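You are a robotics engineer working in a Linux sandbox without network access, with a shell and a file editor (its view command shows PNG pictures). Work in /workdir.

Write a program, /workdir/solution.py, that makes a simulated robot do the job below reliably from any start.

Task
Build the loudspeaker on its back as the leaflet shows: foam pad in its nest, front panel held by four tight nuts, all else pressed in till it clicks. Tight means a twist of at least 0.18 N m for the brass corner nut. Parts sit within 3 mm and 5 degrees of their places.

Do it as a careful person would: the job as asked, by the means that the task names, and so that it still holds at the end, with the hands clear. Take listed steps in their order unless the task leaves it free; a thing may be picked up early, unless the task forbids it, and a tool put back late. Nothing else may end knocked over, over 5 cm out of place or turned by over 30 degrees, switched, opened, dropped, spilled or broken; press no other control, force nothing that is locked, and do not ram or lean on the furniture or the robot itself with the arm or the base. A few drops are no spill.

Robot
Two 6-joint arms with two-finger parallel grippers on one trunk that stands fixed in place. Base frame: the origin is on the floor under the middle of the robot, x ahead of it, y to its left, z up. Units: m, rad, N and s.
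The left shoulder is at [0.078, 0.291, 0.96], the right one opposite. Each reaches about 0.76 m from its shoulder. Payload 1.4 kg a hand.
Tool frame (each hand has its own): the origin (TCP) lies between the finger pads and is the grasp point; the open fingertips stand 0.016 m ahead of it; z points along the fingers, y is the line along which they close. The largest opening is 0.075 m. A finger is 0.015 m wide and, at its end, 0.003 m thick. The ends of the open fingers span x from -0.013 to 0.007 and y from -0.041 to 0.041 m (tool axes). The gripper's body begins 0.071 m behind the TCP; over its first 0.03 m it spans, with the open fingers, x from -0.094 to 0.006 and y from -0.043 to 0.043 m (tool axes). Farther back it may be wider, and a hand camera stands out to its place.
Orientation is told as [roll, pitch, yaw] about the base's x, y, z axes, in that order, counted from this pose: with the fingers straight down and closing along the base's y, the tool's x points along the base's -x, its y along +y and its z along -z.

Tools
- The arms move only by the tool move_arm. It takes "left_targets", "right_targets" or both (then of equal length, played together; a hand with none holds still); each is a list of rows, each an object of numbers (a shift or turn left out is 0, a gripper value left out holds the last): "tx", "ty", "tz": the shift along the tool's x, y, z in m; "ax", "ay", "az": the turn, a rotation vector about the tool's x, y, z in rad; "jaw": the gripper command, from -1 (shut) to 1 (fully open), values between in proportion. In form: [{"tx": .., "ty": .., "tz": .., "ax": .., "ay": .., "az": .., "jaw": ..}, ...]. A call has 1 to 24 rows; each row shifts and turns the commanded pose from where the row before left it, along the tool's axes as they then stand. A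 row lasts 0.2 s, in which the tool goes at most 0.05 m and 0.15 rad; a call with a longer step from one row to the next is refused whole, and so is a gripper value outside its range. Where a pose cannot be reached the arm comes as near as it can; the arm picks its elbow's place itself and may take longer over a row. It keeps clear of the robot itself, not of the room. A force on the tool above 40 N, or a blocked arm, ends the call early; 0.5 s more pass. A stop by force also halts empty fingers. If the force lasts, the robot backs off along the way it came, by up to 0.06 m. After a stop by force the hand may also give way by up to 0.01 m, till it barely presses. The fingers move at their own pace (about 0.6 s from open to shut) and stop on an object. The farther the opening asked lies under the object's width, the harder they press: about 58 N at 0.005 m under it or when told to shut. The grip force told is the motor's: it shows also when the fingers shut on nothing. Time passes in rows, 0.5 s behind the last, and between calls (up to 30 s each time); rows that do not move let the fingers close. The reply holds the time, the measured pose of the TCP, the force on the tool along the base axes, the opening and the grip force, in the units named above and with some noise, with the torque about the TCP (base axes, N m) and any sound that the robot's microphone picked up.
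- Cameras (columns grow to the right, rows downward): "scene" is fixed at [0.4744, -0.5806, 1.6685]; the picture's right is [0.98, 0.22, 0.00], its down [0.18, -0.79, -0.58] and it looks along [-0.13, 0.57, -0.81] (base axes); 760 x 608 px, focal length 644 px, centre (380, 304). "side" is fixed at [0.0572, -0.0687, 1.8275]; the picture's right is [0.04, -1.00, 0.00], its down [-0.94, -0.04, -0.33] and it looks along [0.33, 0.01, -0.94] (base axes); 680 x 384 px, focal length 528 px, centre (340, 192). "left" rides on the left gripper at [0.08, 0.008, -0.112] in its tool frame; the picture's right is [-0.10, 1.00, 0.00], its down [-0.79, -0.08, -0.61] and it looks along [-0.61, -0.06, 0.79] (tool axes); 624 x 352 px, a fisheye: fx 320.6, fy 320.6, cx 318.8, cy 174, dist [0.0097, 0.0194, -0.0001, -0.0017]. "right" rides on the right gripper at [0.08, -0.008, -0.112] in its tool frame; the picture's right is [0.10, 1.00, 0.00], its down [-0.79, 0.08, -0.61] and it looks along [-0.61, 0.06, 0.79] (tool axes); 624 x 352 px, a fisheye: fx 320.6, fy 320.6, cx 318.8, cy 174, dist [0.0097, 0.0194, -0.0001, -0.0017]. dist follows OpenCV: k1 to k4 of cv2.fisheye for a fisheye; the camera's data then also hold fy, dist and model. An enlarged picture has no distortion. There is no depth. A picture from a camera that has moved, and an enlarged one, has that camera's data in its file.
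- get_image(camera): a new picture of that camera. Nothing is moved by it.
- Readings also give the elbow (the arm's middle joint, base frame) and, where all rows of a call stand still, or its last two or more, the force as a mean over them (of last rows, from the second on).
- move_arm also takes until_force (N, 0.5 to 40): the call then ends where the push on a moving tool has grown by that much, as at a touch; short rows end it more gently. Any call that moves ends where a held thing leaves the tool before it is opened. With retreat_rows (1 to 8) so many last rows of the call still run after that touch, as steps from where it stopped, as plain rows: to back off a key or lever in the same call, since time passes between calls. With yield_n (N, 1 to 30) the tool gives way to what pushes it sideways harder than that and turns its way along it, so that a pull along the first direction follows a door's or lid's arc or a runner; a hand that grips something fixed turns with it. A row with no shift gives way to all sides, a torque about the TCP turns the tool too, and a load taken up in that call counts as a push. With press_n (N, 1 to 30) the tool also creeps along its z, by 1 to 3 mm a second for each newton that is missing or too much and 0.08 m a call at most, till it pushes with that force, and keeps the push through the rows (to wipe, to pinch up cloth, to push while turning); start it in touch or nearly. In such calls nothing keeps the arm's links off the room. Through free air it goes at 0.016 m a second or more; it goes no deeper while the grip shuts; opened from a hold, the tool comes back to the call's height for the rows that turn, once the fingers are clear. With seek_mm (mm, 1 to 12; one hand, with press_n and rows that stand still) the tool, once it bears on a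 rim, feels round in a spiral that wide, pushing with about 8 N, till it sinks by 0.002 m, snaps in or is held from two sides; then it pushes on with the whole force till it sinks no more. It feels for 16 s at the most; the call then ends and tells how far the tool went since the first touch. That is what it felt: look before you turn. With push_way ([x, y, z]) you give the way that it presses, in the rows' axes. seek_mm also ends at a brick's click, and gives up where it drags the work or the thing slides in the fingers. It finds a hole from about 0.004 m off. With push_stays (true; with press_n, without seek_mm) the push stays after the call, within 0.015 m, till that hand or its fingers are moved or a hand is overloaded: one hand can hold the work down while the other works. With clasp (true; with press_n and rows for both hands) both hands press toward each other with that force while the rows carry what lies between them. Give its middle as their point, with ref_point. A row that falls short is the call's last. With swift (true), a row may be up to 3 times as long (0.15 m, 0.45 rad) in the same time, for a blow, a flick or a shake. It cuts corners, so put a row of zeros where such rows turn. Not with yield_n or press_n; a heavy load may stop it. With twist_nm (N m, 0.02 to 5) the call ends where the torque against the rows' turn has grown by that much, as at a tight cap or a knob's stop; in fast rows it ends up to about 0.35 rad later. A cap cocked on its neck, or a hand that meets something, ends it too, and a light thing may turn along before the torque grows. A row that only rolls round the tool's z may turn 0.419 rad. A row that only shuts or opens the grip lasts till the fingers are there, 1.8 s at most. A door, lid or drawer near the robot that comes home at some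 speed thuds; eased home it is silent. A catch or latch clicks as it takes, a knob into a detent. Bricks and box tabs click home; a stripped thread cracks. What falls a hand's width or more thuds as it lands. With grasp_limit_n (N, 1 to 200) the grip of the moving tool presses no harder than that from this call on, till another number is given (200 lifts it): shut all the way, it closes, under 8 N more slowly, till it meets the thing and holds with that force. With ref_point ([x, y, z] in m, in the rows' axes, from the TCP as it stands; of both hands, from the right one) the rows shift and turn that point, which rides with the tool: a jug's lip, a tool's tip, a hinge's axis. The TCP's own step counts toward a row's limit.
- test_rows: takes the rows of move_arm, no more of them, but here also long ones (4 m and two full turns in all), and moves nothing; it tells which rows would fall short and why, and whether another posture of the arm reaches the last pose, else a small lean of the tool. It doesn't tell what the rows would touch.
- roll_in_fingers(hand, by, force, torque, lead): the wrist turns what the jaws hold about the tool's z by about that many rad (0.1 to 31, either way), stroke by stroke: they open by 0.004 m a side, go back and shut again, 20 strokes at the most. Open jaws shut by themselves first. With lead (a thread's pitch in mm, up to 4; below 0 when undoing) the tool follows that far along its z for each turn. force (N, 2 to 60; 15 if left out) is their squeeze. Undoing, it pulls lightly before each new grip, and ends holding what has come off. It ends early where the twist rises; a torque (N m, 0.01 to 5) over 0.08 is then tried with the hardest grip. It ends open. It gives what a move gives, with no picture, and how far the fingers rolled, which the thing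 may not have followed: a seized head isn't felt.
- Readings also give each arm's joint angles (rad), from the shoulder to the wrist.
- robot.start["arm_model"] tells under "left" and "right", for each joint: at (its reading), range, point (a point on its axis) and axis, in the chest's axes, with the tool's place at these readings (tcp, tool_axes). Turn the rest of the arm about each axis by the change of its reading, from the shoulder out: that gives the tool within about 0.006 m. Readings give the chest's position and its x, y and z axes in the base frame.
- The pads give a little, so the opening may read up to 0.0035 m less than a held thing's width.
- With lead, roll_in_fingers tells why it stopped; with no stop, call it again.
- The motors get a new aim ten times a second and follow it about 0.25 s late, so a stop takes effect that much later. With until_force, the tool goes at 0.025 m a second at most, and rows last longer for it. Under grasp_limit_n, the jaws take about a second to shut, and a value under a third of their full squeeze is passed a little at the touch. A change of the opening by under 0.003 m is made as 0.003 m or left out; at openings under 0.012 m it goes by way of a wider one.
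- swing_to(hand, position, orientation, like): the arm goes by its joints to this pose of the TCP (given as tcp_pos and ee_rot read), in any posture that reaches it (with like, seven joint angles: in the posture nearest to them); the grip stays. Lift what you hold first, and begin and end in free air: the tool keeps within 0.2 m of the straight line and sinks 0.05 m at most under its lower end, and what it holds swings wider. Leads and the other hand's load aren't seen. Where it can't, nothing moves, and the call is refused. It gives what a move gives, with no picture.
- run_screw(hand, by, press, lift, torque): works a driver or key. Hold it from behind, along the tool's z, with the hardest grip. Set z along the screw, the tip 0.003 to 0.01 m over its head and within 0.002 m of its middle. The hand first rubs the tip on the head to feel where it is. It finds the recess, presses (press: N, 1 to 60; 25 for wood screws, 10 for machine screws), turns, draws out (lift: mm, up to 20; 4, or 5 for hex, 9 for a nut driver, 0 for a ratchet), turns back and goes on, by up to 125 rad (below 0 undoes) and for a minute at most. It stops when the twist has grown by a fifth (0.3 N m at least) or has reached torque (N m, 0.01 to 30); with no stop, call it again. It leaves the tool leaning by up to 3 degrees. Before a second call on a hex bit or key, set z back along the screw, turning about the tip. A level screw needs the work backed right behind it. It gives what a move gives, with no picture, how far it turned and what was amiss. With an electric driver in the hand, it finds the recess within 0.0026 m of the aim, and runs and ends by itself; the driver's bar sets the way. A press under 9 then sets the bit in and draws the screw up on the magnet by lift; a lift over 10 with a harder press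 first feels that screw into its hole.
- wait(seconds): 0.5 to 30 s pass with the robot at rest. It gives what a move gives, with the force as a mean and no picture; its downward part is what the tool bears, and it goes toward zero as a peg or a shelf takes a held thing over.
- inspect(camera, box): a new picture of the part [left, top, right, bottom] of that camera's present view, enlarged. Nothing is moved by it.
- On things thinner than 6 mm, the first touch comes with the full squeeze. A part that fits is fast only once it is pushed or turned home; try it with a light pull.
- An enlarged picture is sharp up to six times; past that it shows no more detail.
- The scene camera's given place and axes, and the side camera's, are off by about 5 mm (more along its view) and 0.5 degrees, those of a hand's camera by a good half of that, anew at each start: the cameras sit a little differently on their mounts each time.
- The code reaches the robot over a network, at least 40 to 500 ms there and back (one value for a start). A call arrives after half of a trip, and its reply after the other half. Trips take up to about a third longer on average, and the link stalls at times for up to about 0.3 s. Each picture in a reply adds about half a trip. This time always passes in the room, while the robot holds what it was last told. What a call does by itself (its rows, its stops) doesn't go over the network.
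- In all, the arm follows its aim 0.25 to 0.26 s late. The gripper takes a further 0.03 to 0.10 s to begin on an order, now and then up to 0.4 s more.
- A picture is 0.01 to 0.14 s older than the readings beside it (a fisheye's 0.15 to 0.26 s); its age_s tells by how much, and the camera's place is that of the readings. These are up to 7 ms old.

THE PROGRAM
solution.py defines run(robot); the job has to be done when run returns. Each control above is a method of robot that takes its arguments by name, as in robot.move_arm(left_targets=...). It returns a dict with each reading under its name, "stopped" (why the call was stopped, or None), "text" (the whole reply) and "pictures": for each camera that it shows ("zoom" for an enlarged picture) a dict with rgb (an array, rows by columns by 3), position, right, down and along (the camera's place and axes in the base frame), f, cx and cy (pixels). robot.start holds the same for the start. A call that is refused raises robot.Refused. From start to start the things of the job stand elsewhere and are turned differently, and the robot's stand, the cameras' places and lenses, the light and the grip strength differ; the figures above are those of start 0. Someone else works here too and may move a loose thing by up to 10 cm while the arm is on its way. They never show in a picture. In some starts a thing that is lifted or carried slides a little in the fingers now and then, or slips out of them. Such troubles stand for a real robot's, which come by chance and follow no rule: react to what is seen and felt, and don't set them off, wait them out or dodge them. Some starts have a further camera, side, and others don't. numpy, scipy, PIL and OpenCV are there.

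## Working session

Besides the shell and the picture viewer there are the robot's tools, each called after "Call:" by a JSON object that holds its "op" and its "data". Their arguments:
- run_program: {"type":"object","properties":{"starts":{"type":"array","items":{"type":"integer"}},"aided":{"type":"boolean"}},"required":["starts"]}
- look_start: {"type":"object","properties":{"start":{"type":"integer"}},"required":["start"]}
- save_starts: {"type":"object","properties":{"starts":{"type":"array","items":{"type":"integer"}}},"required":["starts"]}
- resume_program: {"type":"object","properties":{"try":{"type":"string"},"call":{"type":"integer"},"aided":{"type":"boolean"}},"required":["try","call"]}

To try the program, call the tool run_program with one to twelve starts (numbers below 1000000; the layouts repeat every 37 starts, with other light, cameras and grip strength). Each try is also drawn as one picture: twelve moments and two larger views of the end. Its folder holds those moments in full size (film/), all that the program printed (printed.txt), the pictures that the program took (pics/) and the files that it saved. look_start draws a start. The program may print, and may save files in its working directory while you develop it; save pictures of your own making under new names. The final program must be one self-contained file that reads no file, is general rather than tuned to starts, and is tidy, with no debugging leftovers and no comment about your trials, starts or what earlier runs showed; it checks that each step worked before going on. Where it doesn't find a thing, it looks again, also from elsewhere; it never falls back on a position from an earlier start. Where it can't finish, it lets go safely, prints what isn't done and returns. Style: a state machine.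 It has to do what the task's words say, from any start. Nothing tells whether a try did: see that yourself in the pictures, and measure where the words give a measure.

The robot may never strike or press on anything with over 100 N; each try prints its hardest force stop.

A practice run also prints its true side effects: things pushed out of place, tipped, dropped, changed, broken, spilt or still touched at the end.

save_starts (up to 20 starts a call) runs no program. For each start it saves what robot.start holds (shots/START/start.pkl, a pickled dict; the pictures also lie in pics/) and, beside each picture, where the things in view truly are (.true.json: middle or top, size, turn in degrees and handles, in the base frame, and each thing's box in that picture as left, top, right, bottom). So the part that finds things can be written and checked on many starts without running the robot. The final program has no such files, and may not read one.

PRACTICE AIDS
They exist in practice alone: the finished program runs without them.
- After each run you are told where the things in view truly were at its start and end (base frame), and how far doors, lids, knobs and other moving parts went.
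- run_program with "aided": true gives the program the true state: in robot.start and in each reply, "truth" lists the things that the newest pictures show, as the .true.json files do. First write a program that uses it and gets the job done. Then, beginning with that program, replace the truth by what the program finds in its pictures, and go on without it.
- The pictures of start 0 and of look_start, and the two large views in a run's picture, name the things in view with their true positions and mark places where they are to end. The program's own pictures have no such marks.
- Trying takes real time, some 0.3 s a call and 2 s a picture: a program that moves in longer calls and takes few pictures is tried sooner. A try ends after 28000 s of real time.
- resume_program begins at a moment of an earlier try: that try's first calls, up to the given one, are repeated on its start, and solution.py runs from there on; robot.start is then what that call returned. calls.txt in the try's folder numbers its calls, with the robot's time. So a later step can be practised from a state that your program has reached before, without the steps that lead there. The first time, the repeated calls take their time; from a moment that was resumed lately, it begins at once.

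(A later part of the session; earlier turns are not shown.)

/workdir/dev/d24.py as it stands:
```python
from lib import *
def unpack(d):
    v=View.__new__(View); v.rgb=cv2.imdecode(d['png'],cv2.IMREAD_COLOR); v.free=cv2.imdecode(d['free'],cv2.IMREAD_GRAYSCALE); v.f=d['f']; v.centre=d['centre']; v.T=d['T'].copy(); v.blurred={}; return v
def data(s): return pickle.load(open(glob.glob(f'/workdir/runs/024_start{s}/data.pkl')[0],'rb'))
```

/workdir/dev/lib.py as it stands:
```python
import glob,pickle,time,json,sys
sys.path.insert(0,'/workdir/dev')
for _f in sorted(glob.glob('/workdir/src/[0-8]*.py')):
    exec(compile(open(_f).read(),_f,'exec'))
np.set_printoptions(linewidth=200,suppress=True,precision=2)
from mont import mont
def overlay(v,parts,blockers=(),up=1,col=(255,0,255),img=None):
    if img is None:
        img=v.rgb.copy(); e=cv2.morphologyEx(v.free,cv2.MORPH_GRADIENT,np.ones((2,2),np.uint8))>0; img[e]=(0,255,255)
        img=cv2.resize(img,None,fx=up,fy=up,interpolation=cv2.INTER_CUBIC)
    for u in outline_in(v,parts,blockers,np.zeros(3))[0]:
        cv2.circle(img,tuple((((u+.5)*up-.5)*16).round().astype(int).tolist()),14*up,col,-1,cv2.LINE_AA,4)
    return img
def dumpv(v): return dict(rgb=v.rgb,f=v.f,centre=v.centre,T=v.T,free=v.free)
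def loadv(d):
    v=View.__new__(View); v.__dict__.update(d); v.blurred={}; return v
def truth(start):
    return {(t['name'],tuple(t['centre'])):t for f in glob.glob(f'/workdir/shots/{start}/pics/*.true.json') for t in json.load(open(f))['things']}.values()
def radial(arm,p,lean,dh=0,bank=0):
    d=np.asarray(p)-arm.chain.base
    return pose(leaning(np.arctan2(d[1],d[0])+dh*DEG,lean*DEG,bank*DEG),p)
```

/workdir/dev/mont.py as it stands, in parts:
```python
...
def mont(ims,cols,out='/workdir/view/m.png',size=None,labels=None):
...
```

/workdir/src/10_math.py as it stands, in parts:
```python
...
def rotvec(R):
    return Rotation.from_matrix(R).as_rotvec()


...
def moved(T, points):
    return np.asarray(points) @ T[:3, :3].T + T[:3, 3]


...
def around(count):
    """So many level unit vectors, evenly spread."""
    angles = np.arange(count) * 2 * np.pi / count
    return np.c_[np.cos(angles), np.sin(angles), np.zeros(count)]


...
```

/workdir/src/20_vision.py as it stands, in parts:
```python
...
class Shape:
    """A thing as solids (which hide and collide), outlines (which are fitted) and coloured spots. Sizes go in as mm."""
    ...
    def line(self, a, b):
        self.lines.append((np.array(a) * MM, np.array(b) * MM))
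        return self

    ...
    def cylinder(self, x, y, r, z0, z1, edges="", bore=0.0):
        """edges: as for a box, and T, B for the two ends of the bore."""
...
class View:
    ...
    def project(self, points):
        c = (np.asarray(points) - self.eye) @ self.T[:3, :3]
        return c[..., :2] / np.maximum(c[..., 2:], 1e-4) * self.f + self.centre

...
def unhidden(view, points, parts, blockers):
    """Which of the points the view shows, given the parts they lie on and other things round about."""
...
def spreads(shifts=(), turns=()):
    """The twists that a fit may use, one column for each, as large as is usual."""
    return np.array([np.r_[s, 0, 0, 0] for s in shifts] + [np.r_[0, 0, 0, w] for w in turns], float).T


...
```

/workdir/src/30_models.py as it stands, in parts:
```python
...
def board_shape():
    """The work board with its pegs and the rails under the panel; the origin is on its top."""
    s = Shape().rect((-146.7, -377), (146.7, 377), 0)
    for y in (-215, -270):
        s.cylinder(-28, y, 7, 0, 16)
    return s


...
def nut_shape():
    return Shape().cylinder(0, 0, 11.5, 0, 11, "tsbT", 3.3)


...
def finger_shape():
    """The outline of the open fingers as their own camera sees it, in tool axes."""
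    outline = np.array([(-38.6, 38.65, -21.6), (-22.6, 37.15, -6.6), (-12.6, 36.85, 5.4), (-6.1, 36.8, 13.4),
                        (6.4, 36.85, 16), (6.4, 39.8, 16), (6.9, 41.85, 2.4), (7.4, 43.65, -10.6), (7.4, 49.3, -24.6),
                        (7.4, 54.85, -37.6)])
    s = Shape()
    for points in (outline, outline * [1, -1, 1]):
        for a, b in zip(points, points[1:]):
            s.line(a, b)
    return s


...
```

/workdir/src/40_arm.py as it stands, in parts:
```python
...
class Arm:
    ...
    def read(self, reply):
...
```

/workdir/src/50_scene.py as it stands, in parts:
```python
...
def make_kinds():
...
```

View /workdir/view/a.jpg

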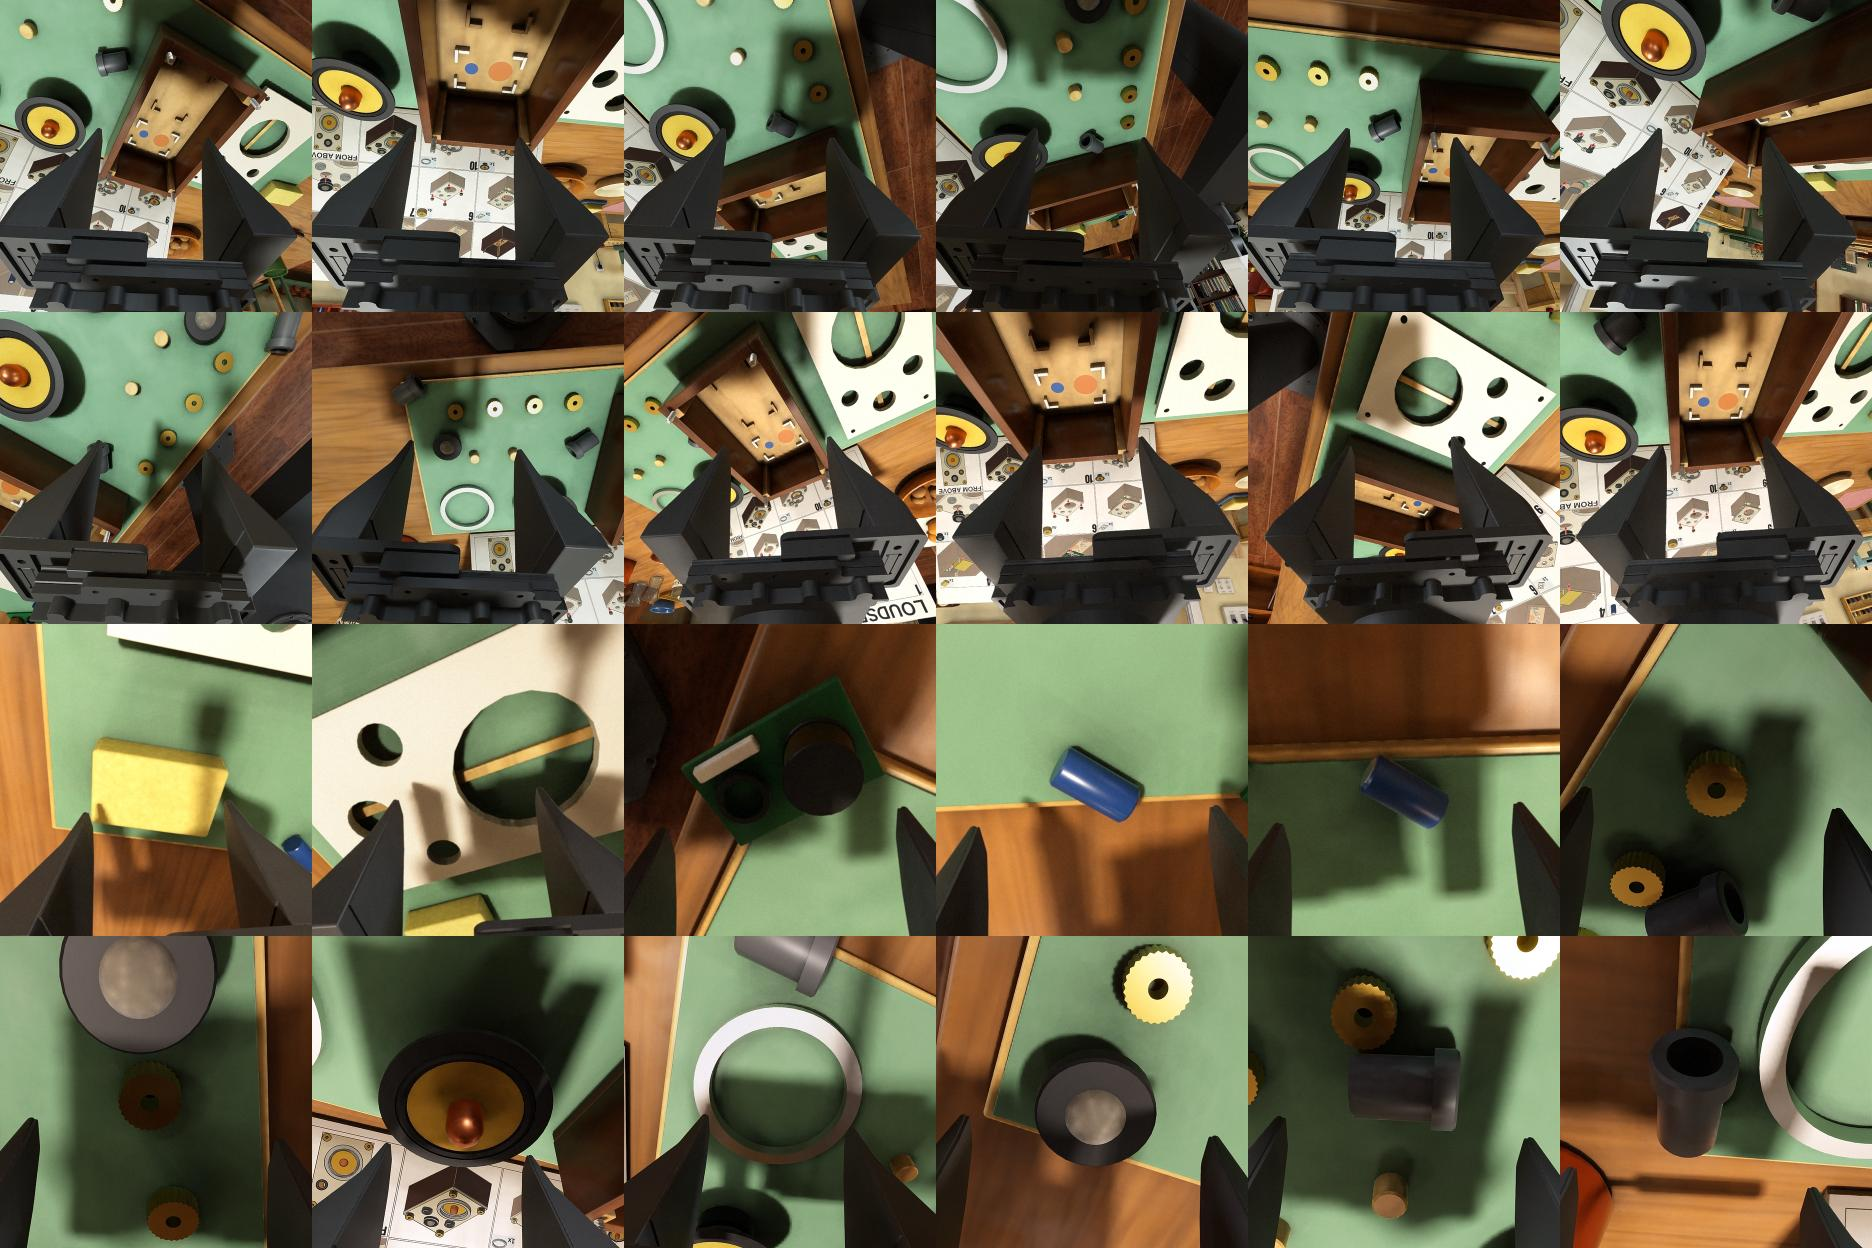

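```bash
cd /workdir && grep -h -E "fingers|touch" runs/024_start{0,1,2,3,4,5,6,7,8,9,10,11}/printed.txt | cut -c1-130; grep -h -E "skip|reach" runs/024_start*/printed.txt | cut -c1-330; grep -l "tq 0.1" runs/*/printed.txt; grep -h -E "^tq|^grip" runs/02[0-3]*/printed.txt | cut -c1-200 | tail -14
```

```text
fingers right True [ 1.55 -2.48 -0.65] [1, 1, 1, 1, 1, 1]
touch right 15/5/0 ['2.1 (4.9 N)', '1.9 (5.2 N)', '1.7 (8.8 N)']
fingers left True [-0.01  1.04 -1.87] [1, 1, 1, 1, 1, 1, 1]
touch left -0/5/0 ['2.8 (3.7 N)', '3.2 (4.5 N)', '2.3 (7.7 N)']
fingers right True [-1.85  0.33 -0.23] [1, 1, 1, 1, 1, 1]
touch right 15/5/0 ['2.3 (5.5 N)', '2.2 (6.2 N)', '2.1 (6.7 N)']
fingers left True [-0.7   0.04 -3.73] [1, 1, 1, 1, 1, 1]
touch left -15/5/0 ['2.0 (1.3 N)', '1.9 (4.5 N)', '1.2 (5.2 N)']
fingers right True [ 2.04 -1.09 -0.06] [1, 1, 1, 1, 1]
touch right -0/5/0 ['2.7 (0.8 N)', '2.2 (2.8 N)', '2.1 (4.3 N)']
fingers left True [-0.09 -0.41 -2.15] [1, 1, 1, 1, 1, 1, 1]
touch left -0/5/0 ['1.4 (1.9 N)', '1.4 (2.6 N)', '1.1 (5.4 N)']
fingers right True [ 1.75  1.09 -7.78] [1, 1, 1, 1, 1, 1, 1, 1, 1]
touch right -45/5/0 ['2.4 (4.9 N)', '2.3 (5.2 N)', '2.1 (7.5 N)']
fingers left True [ 1.59 -1.42 -6.28] [1, 1, 1, 1, 1, 1, 1, 1]
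touch left -30/5/0 ['2.3 (2.5 N)', '2.0 (5.4 N)', '1.5 (7.6 N)']
fingers right True [ 2.18 -1.3  -2.5 ] [1, 1, 1, 1, 1, 1, 1, 1]
touch right 90/5/0 ['2.4 (3.9 N)', '2.5 (3.9 N)', '1.9 (7.2 N)']
fingers left True [-2.97  0.33  2.49] [1, 1, 1, 1, 1, 1, 1, 1, 1]
touch left 15/5/0 ['3.1 (8.3 N)', '3.0 (9.7 N)', '3.0 (13.2 N)']
fingers right True [-0.03 -1.37 -3.84] [1, 1, 1, 1, 1, 1, 1, 1]
touch right 30/5/0 ['1.0 (1.1 N)', '0.8 (3.8 N)', '0.7 (6.2 N)']
fingers left True [-1.72 -1.81  3.16] [1, 1, 1, 1, 1, 1, 1, 1, 1]
touch left -15/5/0 ['2.9 (3.0 N)', '2.9 (4.1 N)', '2.6 (6.2 N)']
fingers right True [ 0.88  2.95 -3.49] [1, 1, 1, 1, 1, 1]
touch right 15/5/0 ['2.9 (3.8 N)', '2.6 (8.9 N)', '2.3 (9.4 N)']
fingers left True [-1.96  1.91  2.02] [1, 1, 1, 1, 1, 1]
touch left 15/5/0 ['3.8 (3.1 N)', '3.5 (3.1 N)', '3.1 (7.3 N)']
fingers right True [-2.65 -1.25  2.67] [1, 1, 1, 0, 0, 1, 1, 1]
touch right -75/5/0 ['2.4 (0.2 N)', '-0.0 (1.8 N)', '-0.0 (4.8 N)']
fingers left True [-1.77  1.07 -0.61] [1, 1, 1, 1, 1, 1]
touch left -15/5/0 ['3.3 (2.9 N)', '2.8 (5.1 N)', '2.1 (6.7 N)']
fingers right True [4.54 0.75 1.65] [1, 1, 1, 1, 1, 1, 1]
touch right 15/5/0 ['2.0 (4.2 N)', '2.3 (4.5 N)', '2.0 (10.2 N)']
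fingers left True [-2.79 -1.57  4.42] [1, 1, 1, 1, 1, 1, 1, 1]
touch left -15/5/0 ['6.8 (4.6 N)', '6.5 (5.5 N)', '6.1 (8.6 N)']
fingers right True [ 2.37 -1.27 -3.21] [1, 1, 1, 1, 1, 1]
touch right -15/5/0 ['2.5 (4.3 N)', '2.4 (3.9 N)', '2.0 (10.0 N)']
fingers left True [-2.9  -0.12  0.66] [1, 1, 1, 1, 1, 1, 1]
touch left 15/5/0 ['3.0 (4.7 N)', '3.0 (6.6 N)', '2.5 (9.8 N)']
fingers right True [-1.47  0.5   0.55] [1, 1, 1, 1, 1, 1]
touch right 30/5/0 ['2.0 (1.6 N)', '2.5 (4.8 N)', '2.5 (5.1 N)']
fingers left True [ 1.54  1.4  -5.61] [1, 1, 1, 1, 1, 1]
touch left -0/5/0 ['3.2 (2.4 N)', '3.1 (6.1 N)', '2.8 (9.3 N)']
fingers right True [-2.75 -3.25 -0.43] [1, 1, 1]
touch right -30/5/0 ['1.5 (0.7 N)', '-0.6 (2.3 N)', '-0.8 (4.5 N)']
fingers left True [ 2.26  1.41 -2.72] [1, 1, 1, 1, 1]
touch left -0/5/0 ['3.3 (2.1 N)', '3.1 (4.3 N)', '3.0 (5.4 N)']
skip (-110, 290, 190) time: 35.1
skip capacitor y; short by 0.017 m and 0.0 rad)
runs/023_start2/printed.txt
grip 60/1/-0 [0.94 1.2  7.32] [3.5 1.2 1.9] 0.01 lag 12 0.0199 52.3 [] 513.5 [([0.379, -0.012, 0.87], -8.0)]
tq 0.1 q6 -0.267 60/0/-0 [1.43 0.46 7.31] [ 0.  -0.9  0.4] 0.08 lag 19 0.0199 51.7 [] 516.5 [([0.379, -0.012, 0.87], -8.0)]
tq 0.2 q6 -0.267 60/0/-0 [ 1.73 -0.06  7.31] [-0.3 -1.7  0.2] 0.15 lag 33 0.0199 51.9 [] 518.2 [([0.379, -0.012, 0.87], -8.0)]
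tq 0.3 q6 -0.263 59/0/-0 [1.93 0.04 7.11] [-0.3 -0.4 -0.5] 0.23 lag 39 0.0199 52.0 [] 520.0 [([0.379, -0.012, 0.87], -8.0)]
tq 0.4 q6 -0.256 59/0/-1 [0.92 1.26 7.11] [ 0.2 -1.8 -0.4] 0.25 lag 46 0.0199 51.9 [] 521.7 [([0.379, -0.012, 0.87], -8.0)]
tq 0.5 q6 -0.243 58/0/-1 [0.98 1.42 6.95] [ 0.  -0.8  0.2] 0.29 lag 50 0.0199 52.2 [] 523.5 [([0.379, -0.012, 0.87], -9.0)]
tq 0.6 q6 -0.219 57/0/-1 [1.01 1.49 7.05] [ 0.6 -2.2 -0.8] 0.3 lag 49 0.0199 52.0 [] 525.2 [([0.379, -0.012, 0.87], -10.0)]
tq 0.7 q6 -0.192 55/1/-1 [1.07 1.46 7.06] [-1.3 -1.3  0.3] 0.3 lag 55 0.0199 51.8 [] 527.0 [([0.379, -0.012, 0.87], -12.0)]
tq 0.8 q6 -0.156 53/1/-1 [1.09 1.52 6.95] [-0.2 -0.5  0.8] 0.4 lag 57 0.0199 52.2 [] 528.7 [([0.379, -0.012, 0.87], -14.0)]
tq 0.9 q6 -0.119 51/1/-1 [1.11 1.66 7.96] [-0.4 -1.   0.7] 0.41 lag 66 0.0199 51.8 [] 530.4 [([0.379, -0.012, 0.87], -16.0)]
tq 1.0 q6 -0.076 48/1/-1 [1.04 1.64 6.97] [-0.1 -1.4  1.5] 0.49 lag 70 0.0199 51.7 [] 532.1 [([0.379, -0.012, 0.87], -18.0)]
tq 1.2 q6 -0.024 45/1/-1 [0.84 1.63 6.87] [-1.4 -1.9 -0.6] 0.58 lag 81 0.0203 52.1 [] 533.9 [([0.379, -0.012, 0.87], -20.0)]
```

```bash
cd /workdir && python3 - <<'EOF'
s=open('src/30_models.py').read()
import numpy as np
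o=np.array([(-38.6, 38.65, -21.6), (-22.6, 37.15, -6.6), (-12.6, 36.85, 5.4), (-6.1, 36.8, 13.4),(6.4, 36.85, 16), (6.4, 39.8, 16), (6.9, 41.85, 2.4), (7.4, 43.65, -10.6), (7.4, 49.3, -24.6),(7.4, 54.85, -37.6)])
o=(o-[0,0,16])*1.0185+[0,0,16]
print(np.round(o,1).tolist())
EOF
cat > dev/f1.py <<'EOF'
from d24 import *
o=np.array([(-38.6, 38.65, -21.6), (-22.6, 37.15, -6.6), (-12.6, 36.85, 5.4), (-6.1, 36.8, 13.4),(6.4, 36.85, 16), (6.4, 39.8, 16), (6.9, 41.85, 2.4), (7.4, 43.65, -10.6), (7.4, 49.3, -24.6),(7.4, 54.85, -37.6)])
o=(o-[0,0,16])*1.0185+[0,0,16]
S=Shape()
for pts in (o,o*[1,-1,1]):
    for a,b in zip(pts,pts[1:]): S.line(a,b)
for s in range(12):
    D=data(s)
    for side in('right','left'):
        V=[]
        for d in D['views']:
            if d['tag']=='cal' and d['side']==side: v=unpack(d); v.T=d['inhand']; v.free[:]=1; V.append(v)
        out=[]
        for VV in (V[:4],V):
            tries=[fit(VV,[(S,np.eye(4))],np.zeros(3),spreads(np.eye(3)*size,np.eye(3)*.003)) for size in (.003,.004,.005)]
            b=max(tries,key=lambda f:f.score); out.append('%.2f %s %s'%(b.score,b.move[:3,3]*1000,rotvec(b.move[:3,:3])*1000))
        print(s,side,*out)
EOF
cd dev && time python3 f1.py
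```

```text
[[-39.3, 39.4, -22.3], [-23.0, 37.8, -7.0], [-12.8, 37.5, 5.2], [-6.2, 37.5, 13.4], [6.5, 37.5, 16.0], [6.5, 40.5, 16.0], [7.0, 42.6, 2.1], [7.5, 44.5, -11.1], [7.5, 50.2, -25.4], [7.5, 55.9, -38.6]]
0 right 0.83 [ 0.09 -2.39  1.67] [-2.96 -0.01  2.06] 0.81 [ 0.15 -2.41  1.68] [-3.41 -0.25  2.28]
0 left 0.81 [-1.47  0.91  0.41] [-0.43  0.15 -0.04] 0.80 [-1.39  0.96  0.53] [-0.8   0.34  0.12]
1 right 0.83 [-3.38  0.48  2.11] [-1.22 -0.35  0.7 ] 0.81 [-3.42  0.52  2.15] [-1.62 -0.92  0.68]
1 left 0.70 [-2.19 -0.11 -1.47] [-3.24  0.94  2.49] 0.71 [-2.12 -0.11 -1.55] [-3.5   1.12  2.75]
2 right 0.79 [ 0.6  -0.97  2.26] [ 1.37  1.98 -0.87] 0.75 [ 0.6  -0.94  2.31] [ 1.43  1.98 -0.91]
2 left 0.74 [-1.56 -0.56  0.12] [-0.11  0.5   0.19] 0.78 [-1.54 -0.56  0.09] [-0.17  0.56  0.47]
3 right 0.82 [ 0.28  1.26 -5.53] [-0.8   0.09  0.24] 0.78 [ 0.27  1.23 -5.33] [-1.21  0.02  0.22]
3 left 0.79 [ 0.14 -1.59 -4.07] [-0.01  0.44 -0.19] 0.72 [ 0.2  -1.46 -3.96] [ 0.13  0.86 -0.49]
4 right 0.80 [ 0.74 -1.18 -0.21] [-0.9   1.76  1.13] 0.77 [ 0.67 -1.15 -0.17] [-1.41  2.07  1.51]
4 left 0.77 [-4.5   0.19  4.86] [ 0.22  0.68 -0.04] 0.72 [-4.54  0.19  4.94] [-0.33  1.33  0.41]
5 right 0.72 [-1.53 -1.25 -1.58] [ 1.22  0.35 -0.81] 0.74 [-1.57 -1.22 -1.55] [ 1.48  0.14 -0.98]
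5 left 0.77 [-3.23 -1.99  5.54] [ 1.55  0.98 -0.54] 0.76 [-3.18 -1.96  5.68] [ 1.68  1.73 -0.01]
6 right 0.73 [-0.6   3.15 -1.18] [-1.4   0.63  0.53] 0.71 [-0.6   3.23 -1.1 ] [-1.83  0.49  0.3 ]
6 left 0.78 [-3.48  1.8   4.4 ] [-0.59  1.35  0.24] 0.78 [-3.46  1.75  4.45] [-0.35  1.58  0.11]
7 right 0.75 [-4.19 -1.14  5.1 ] [-1.44  0.13  0.63] 0.74 [-4.19 -1.19  5.07] [-1.58  0.11  0.31]
7 left 0.77 [-3.28  0.94  1.7 ] [ 1.98  0.15 -1.54] 0.75 [-3.21  0.91  1.65] [ 2.29  0.1  -1.88]
8 right 0.73 [3.13 0.92 3.98] [ 0.85  1.88 -0.54] 0.76 [3.15 0.91 3.93] [ 0.97  2.91 -0.65]
8 left 0.73 [-4.29 -1.73  6.81] [0.28 0.92 0.32] 0.75 [-4.26 -1.79  6.89] [-0.33  1.57  0.57]
9 right 0.81 [ 0.94 -1.15 -0.95] [ 0.69  1.34 -0.31] 0.79 [ 1.01 -1.11 -0.97] [ 0.7   1.44 -0.38]
9 left 0.73 [-4.44 -0.29  2.97] [ 1.81 -0.6  -1.2 ] 0.74 [-4.35 -0.29  3.06] [ 1.51 -0.56 -0.58]
10 right 0.67 [-2.98  0.65  2.9 ] [ 1.33  0.19 -1.35] 0.70 [-2.88  0.61  2.94] [ 2.32  0.32 -2.12]
10 left 0.75 [ 0.09  1.27 -3.39] [-0.16  0.69  0.31] 0.70 [ 0.21  1.25 -3.27] [0.52 0.86 0.29]
11 right 0.77 [-4.29 -3.17  1.9 ] [-0.11 -0.05 -0.34] 0.77 [-4.29 -3.17  1.9 ] [-0.11 -0.05 -0.34]
11 left 0.82 [ 0.82  1.28 -0.43] [-1.13 -0.2   0.69] 0.74 [ 0.79  1.21 -0.42] [-1.22 -0.31  0.78]
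real	0m6.378s
user	0m12.268s
sys	0m0.254s
```

```bash
cd /workdir && python3 - <<'EOF'
s=open('src/30_models.py').read()
old=s[s.index("    outline = np.array([(-38.6"):s.index("    s = Shape()\n    for points in (outline")]
s=s.replace(old,'''    outline = np.array([(-39.3, 39.4, -22.3), (-23, 37.8, -7), (-12.8, 37.5, 5.2), (-6.2, 37.5, 13.4), (6.5, 37.5, 16),
                        (6.5, 40.5, 16), (7, 42.6, 2.1), (7.5, 44.5, -11.1), (7.5, 50.2, -25.4), (7.5, 55.9, -38.6)])
''')
s=s.replace('cylinder(0, 0, 11.5, 0, 11, "tsbT", 3.3)','cylinder(0, 0, 11.2, 0, 11, "tsbT", 3.3)')
open('src/30_models.py','w').write(s)
EOF
cat > dev/c1.py <<'EOF'
from d24 import *
K=make_kinds()
import collections
st=collections.defaultdict(list)
spots=dict(foam=[(x,y,25.8) for x in(-10,10) for y in(-10,10)],woofer=(0,0,42)+25*around(6),woofer2=(0,0,44)+46*around(6),ring=(0,0,9)+46.5*around(6),tweeter=(0,0,25)+16*around(6),tube=[(0,0,19)],capacitor=[(0,0,16)],nut=(0,0,11)+7*around(4),panel=[(-95,0,9),(20,0,9),(90,30,9)])
def uv(c): c=c+6.; return np.c_[np.log(c[:,0]/c[:,1]),np.log(c[:,2]/c[:,1]),c.mean(1)]
for s in range(12):
    D=data(s); W=D['W']; cab=K['cabinet'].shape
    for d in D['views']:
        if d['tag'] not in('cal','scenetile','sidetile'): continue
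        if s==9 and d['tag']=='scenetile': continue
        v=unpack(d); img=cv2.GaussianBlur(v.rgb,(0,0),1)
        def col(P):
            ok=unhidden(v,P,[],[(cab,W)]); px=v.project(P[ok]).round().astype(int); return img[px[:,1],px[:,0]]
        m=col(moved(W,np.array([(x,y,0) for x in range(-130,131,20) for y in range(-360,361,20) if not -90<y<270])*MM))
        if len(m)<30: continue
        m=uv(m); m0=np.median(m,0); st['mat '+d['tag']].append(m0[None]); st['matrel'].append(m-m0*[1,1,0])
        m=col(moved(W,np.array([(x,y,-10) for x in range(-100,101,20) for y in (430,450,-430)])*MM))
        if len(m): st['table'].append(uv(m)-m0*[1,1,0])
        for n,T in D['things']:
            for k in spots:
                if k.rstrip('2')==n:
                    c=col(moved(T,np.array(spots[k])*MM))
                    if len(c): st[k].append(uv(c)-m0*[1,1,0])
for k,x in st.items():
    x=np.vstack(x); print('%-14s'%k,len(x),*[np.percentile(x[:,i],[10,25,50,75,90]) for i in range(3)])
EOF
cd dev && python3 c1.py; python3 -c "
from d24 import *
ims=[]
for s in range(12):
    for d in data(s)['views']:
        if d['tag']=='close' and d['name']=='capacitor': ims.append(unpack(d).rgb[162:462,162:462])
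mont(ims,8,out='/workdir/view/a.jpg',size=225)"
```

```text
mat scenetile  33 [-0.31 -0.29 -0.27 -0.25 -0.23] [-0.3  -0.28 -0.25 -0.22 -0.2 ] [129.5  135.   141.33 150.   160.47]
matrel         17380 [-0.04 -0.02  0.    0.1   0.32] [-0.34 -0.04  0.    0.02  0.14] [ 48.    95.67 140.33 162.33 184.67]
table          949 [0.39 0.56 0.65 0.69 0.72] [-0.45 -0.4  -0.35 -0.29 -0.14] [ 79.67  99.   112.33 126.33 138.4 ]
nut            1226 [0.01 0.25 0.43 0.56 0.7 ] [-0.93 -0.71 -0.56 -0.02  0.14] [ 45.    72.75 118.   173.92 237.17]
woofer         545 [0.15 0.28 0.39 0.45 0.47] [-0.74 -0.72 -0.66 -0.59 -0.43] [ 88.73 154.33 170.67 183.33 198.07]
woofer2        515 [0.   0.07 0.24 0.27 0.29] [0.01 0.19 0.22 0.25 0.28] [ 53.    67.67  80.67  94.17 116.33]
ring           284 [-0.02  0.12  0.24  0.27  0.32] [0.01 0.08 0.17 0.22 0.25] [109.67 143.83 209.83 250.33 260.  ]
tweeter        390 [0.03 0.24 0.27 0.31 0.35] [0.   0.1  0.2  0.23 0.24] [ 28.27  49.42  67.    89.92 114.37]
tube           124 [0.14 0.21 0.25 0.28 0.34] [0.02 0.16 0.22 0.24 0.26] [ 45.17  65.83  90.17 113.42 129.37]
panel          187 [0.2  0.25 0.3  0.31 0.33] [0.13 0.15 0.18 0.21 0.24] [195.4  212.67 230.33 243.83 254.8 ]
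foam           169 [0.23 0.3  0.34 0.37 0.38] [-0.39 -0.37 -0.34 -0.3  -0.26] [160.93 177.33 190.33 200.33 212.93]
capacitor      45 [-0.31 -0.24 -0.14 -0.03  0.26] [0.03 0.6  0.77 0.84 0.89] [44.4  55.67 70.67 82.67 95.07]
mat sidetile   35 [-0.29 -0.27 -0.24 -0.18  0.02] [-0.31 -0.28 -0.25 -0.19 -0.12] [ 73.47 120.25 138.   148.67 154.13]
mat cal        115 [-0.29 -0.27 -0.25 -0.18 -0.02] [-0.34 -0.29 -0.25 -0.23 -0.19] [ 97.5  126.33 139.   154.   176.87]
```

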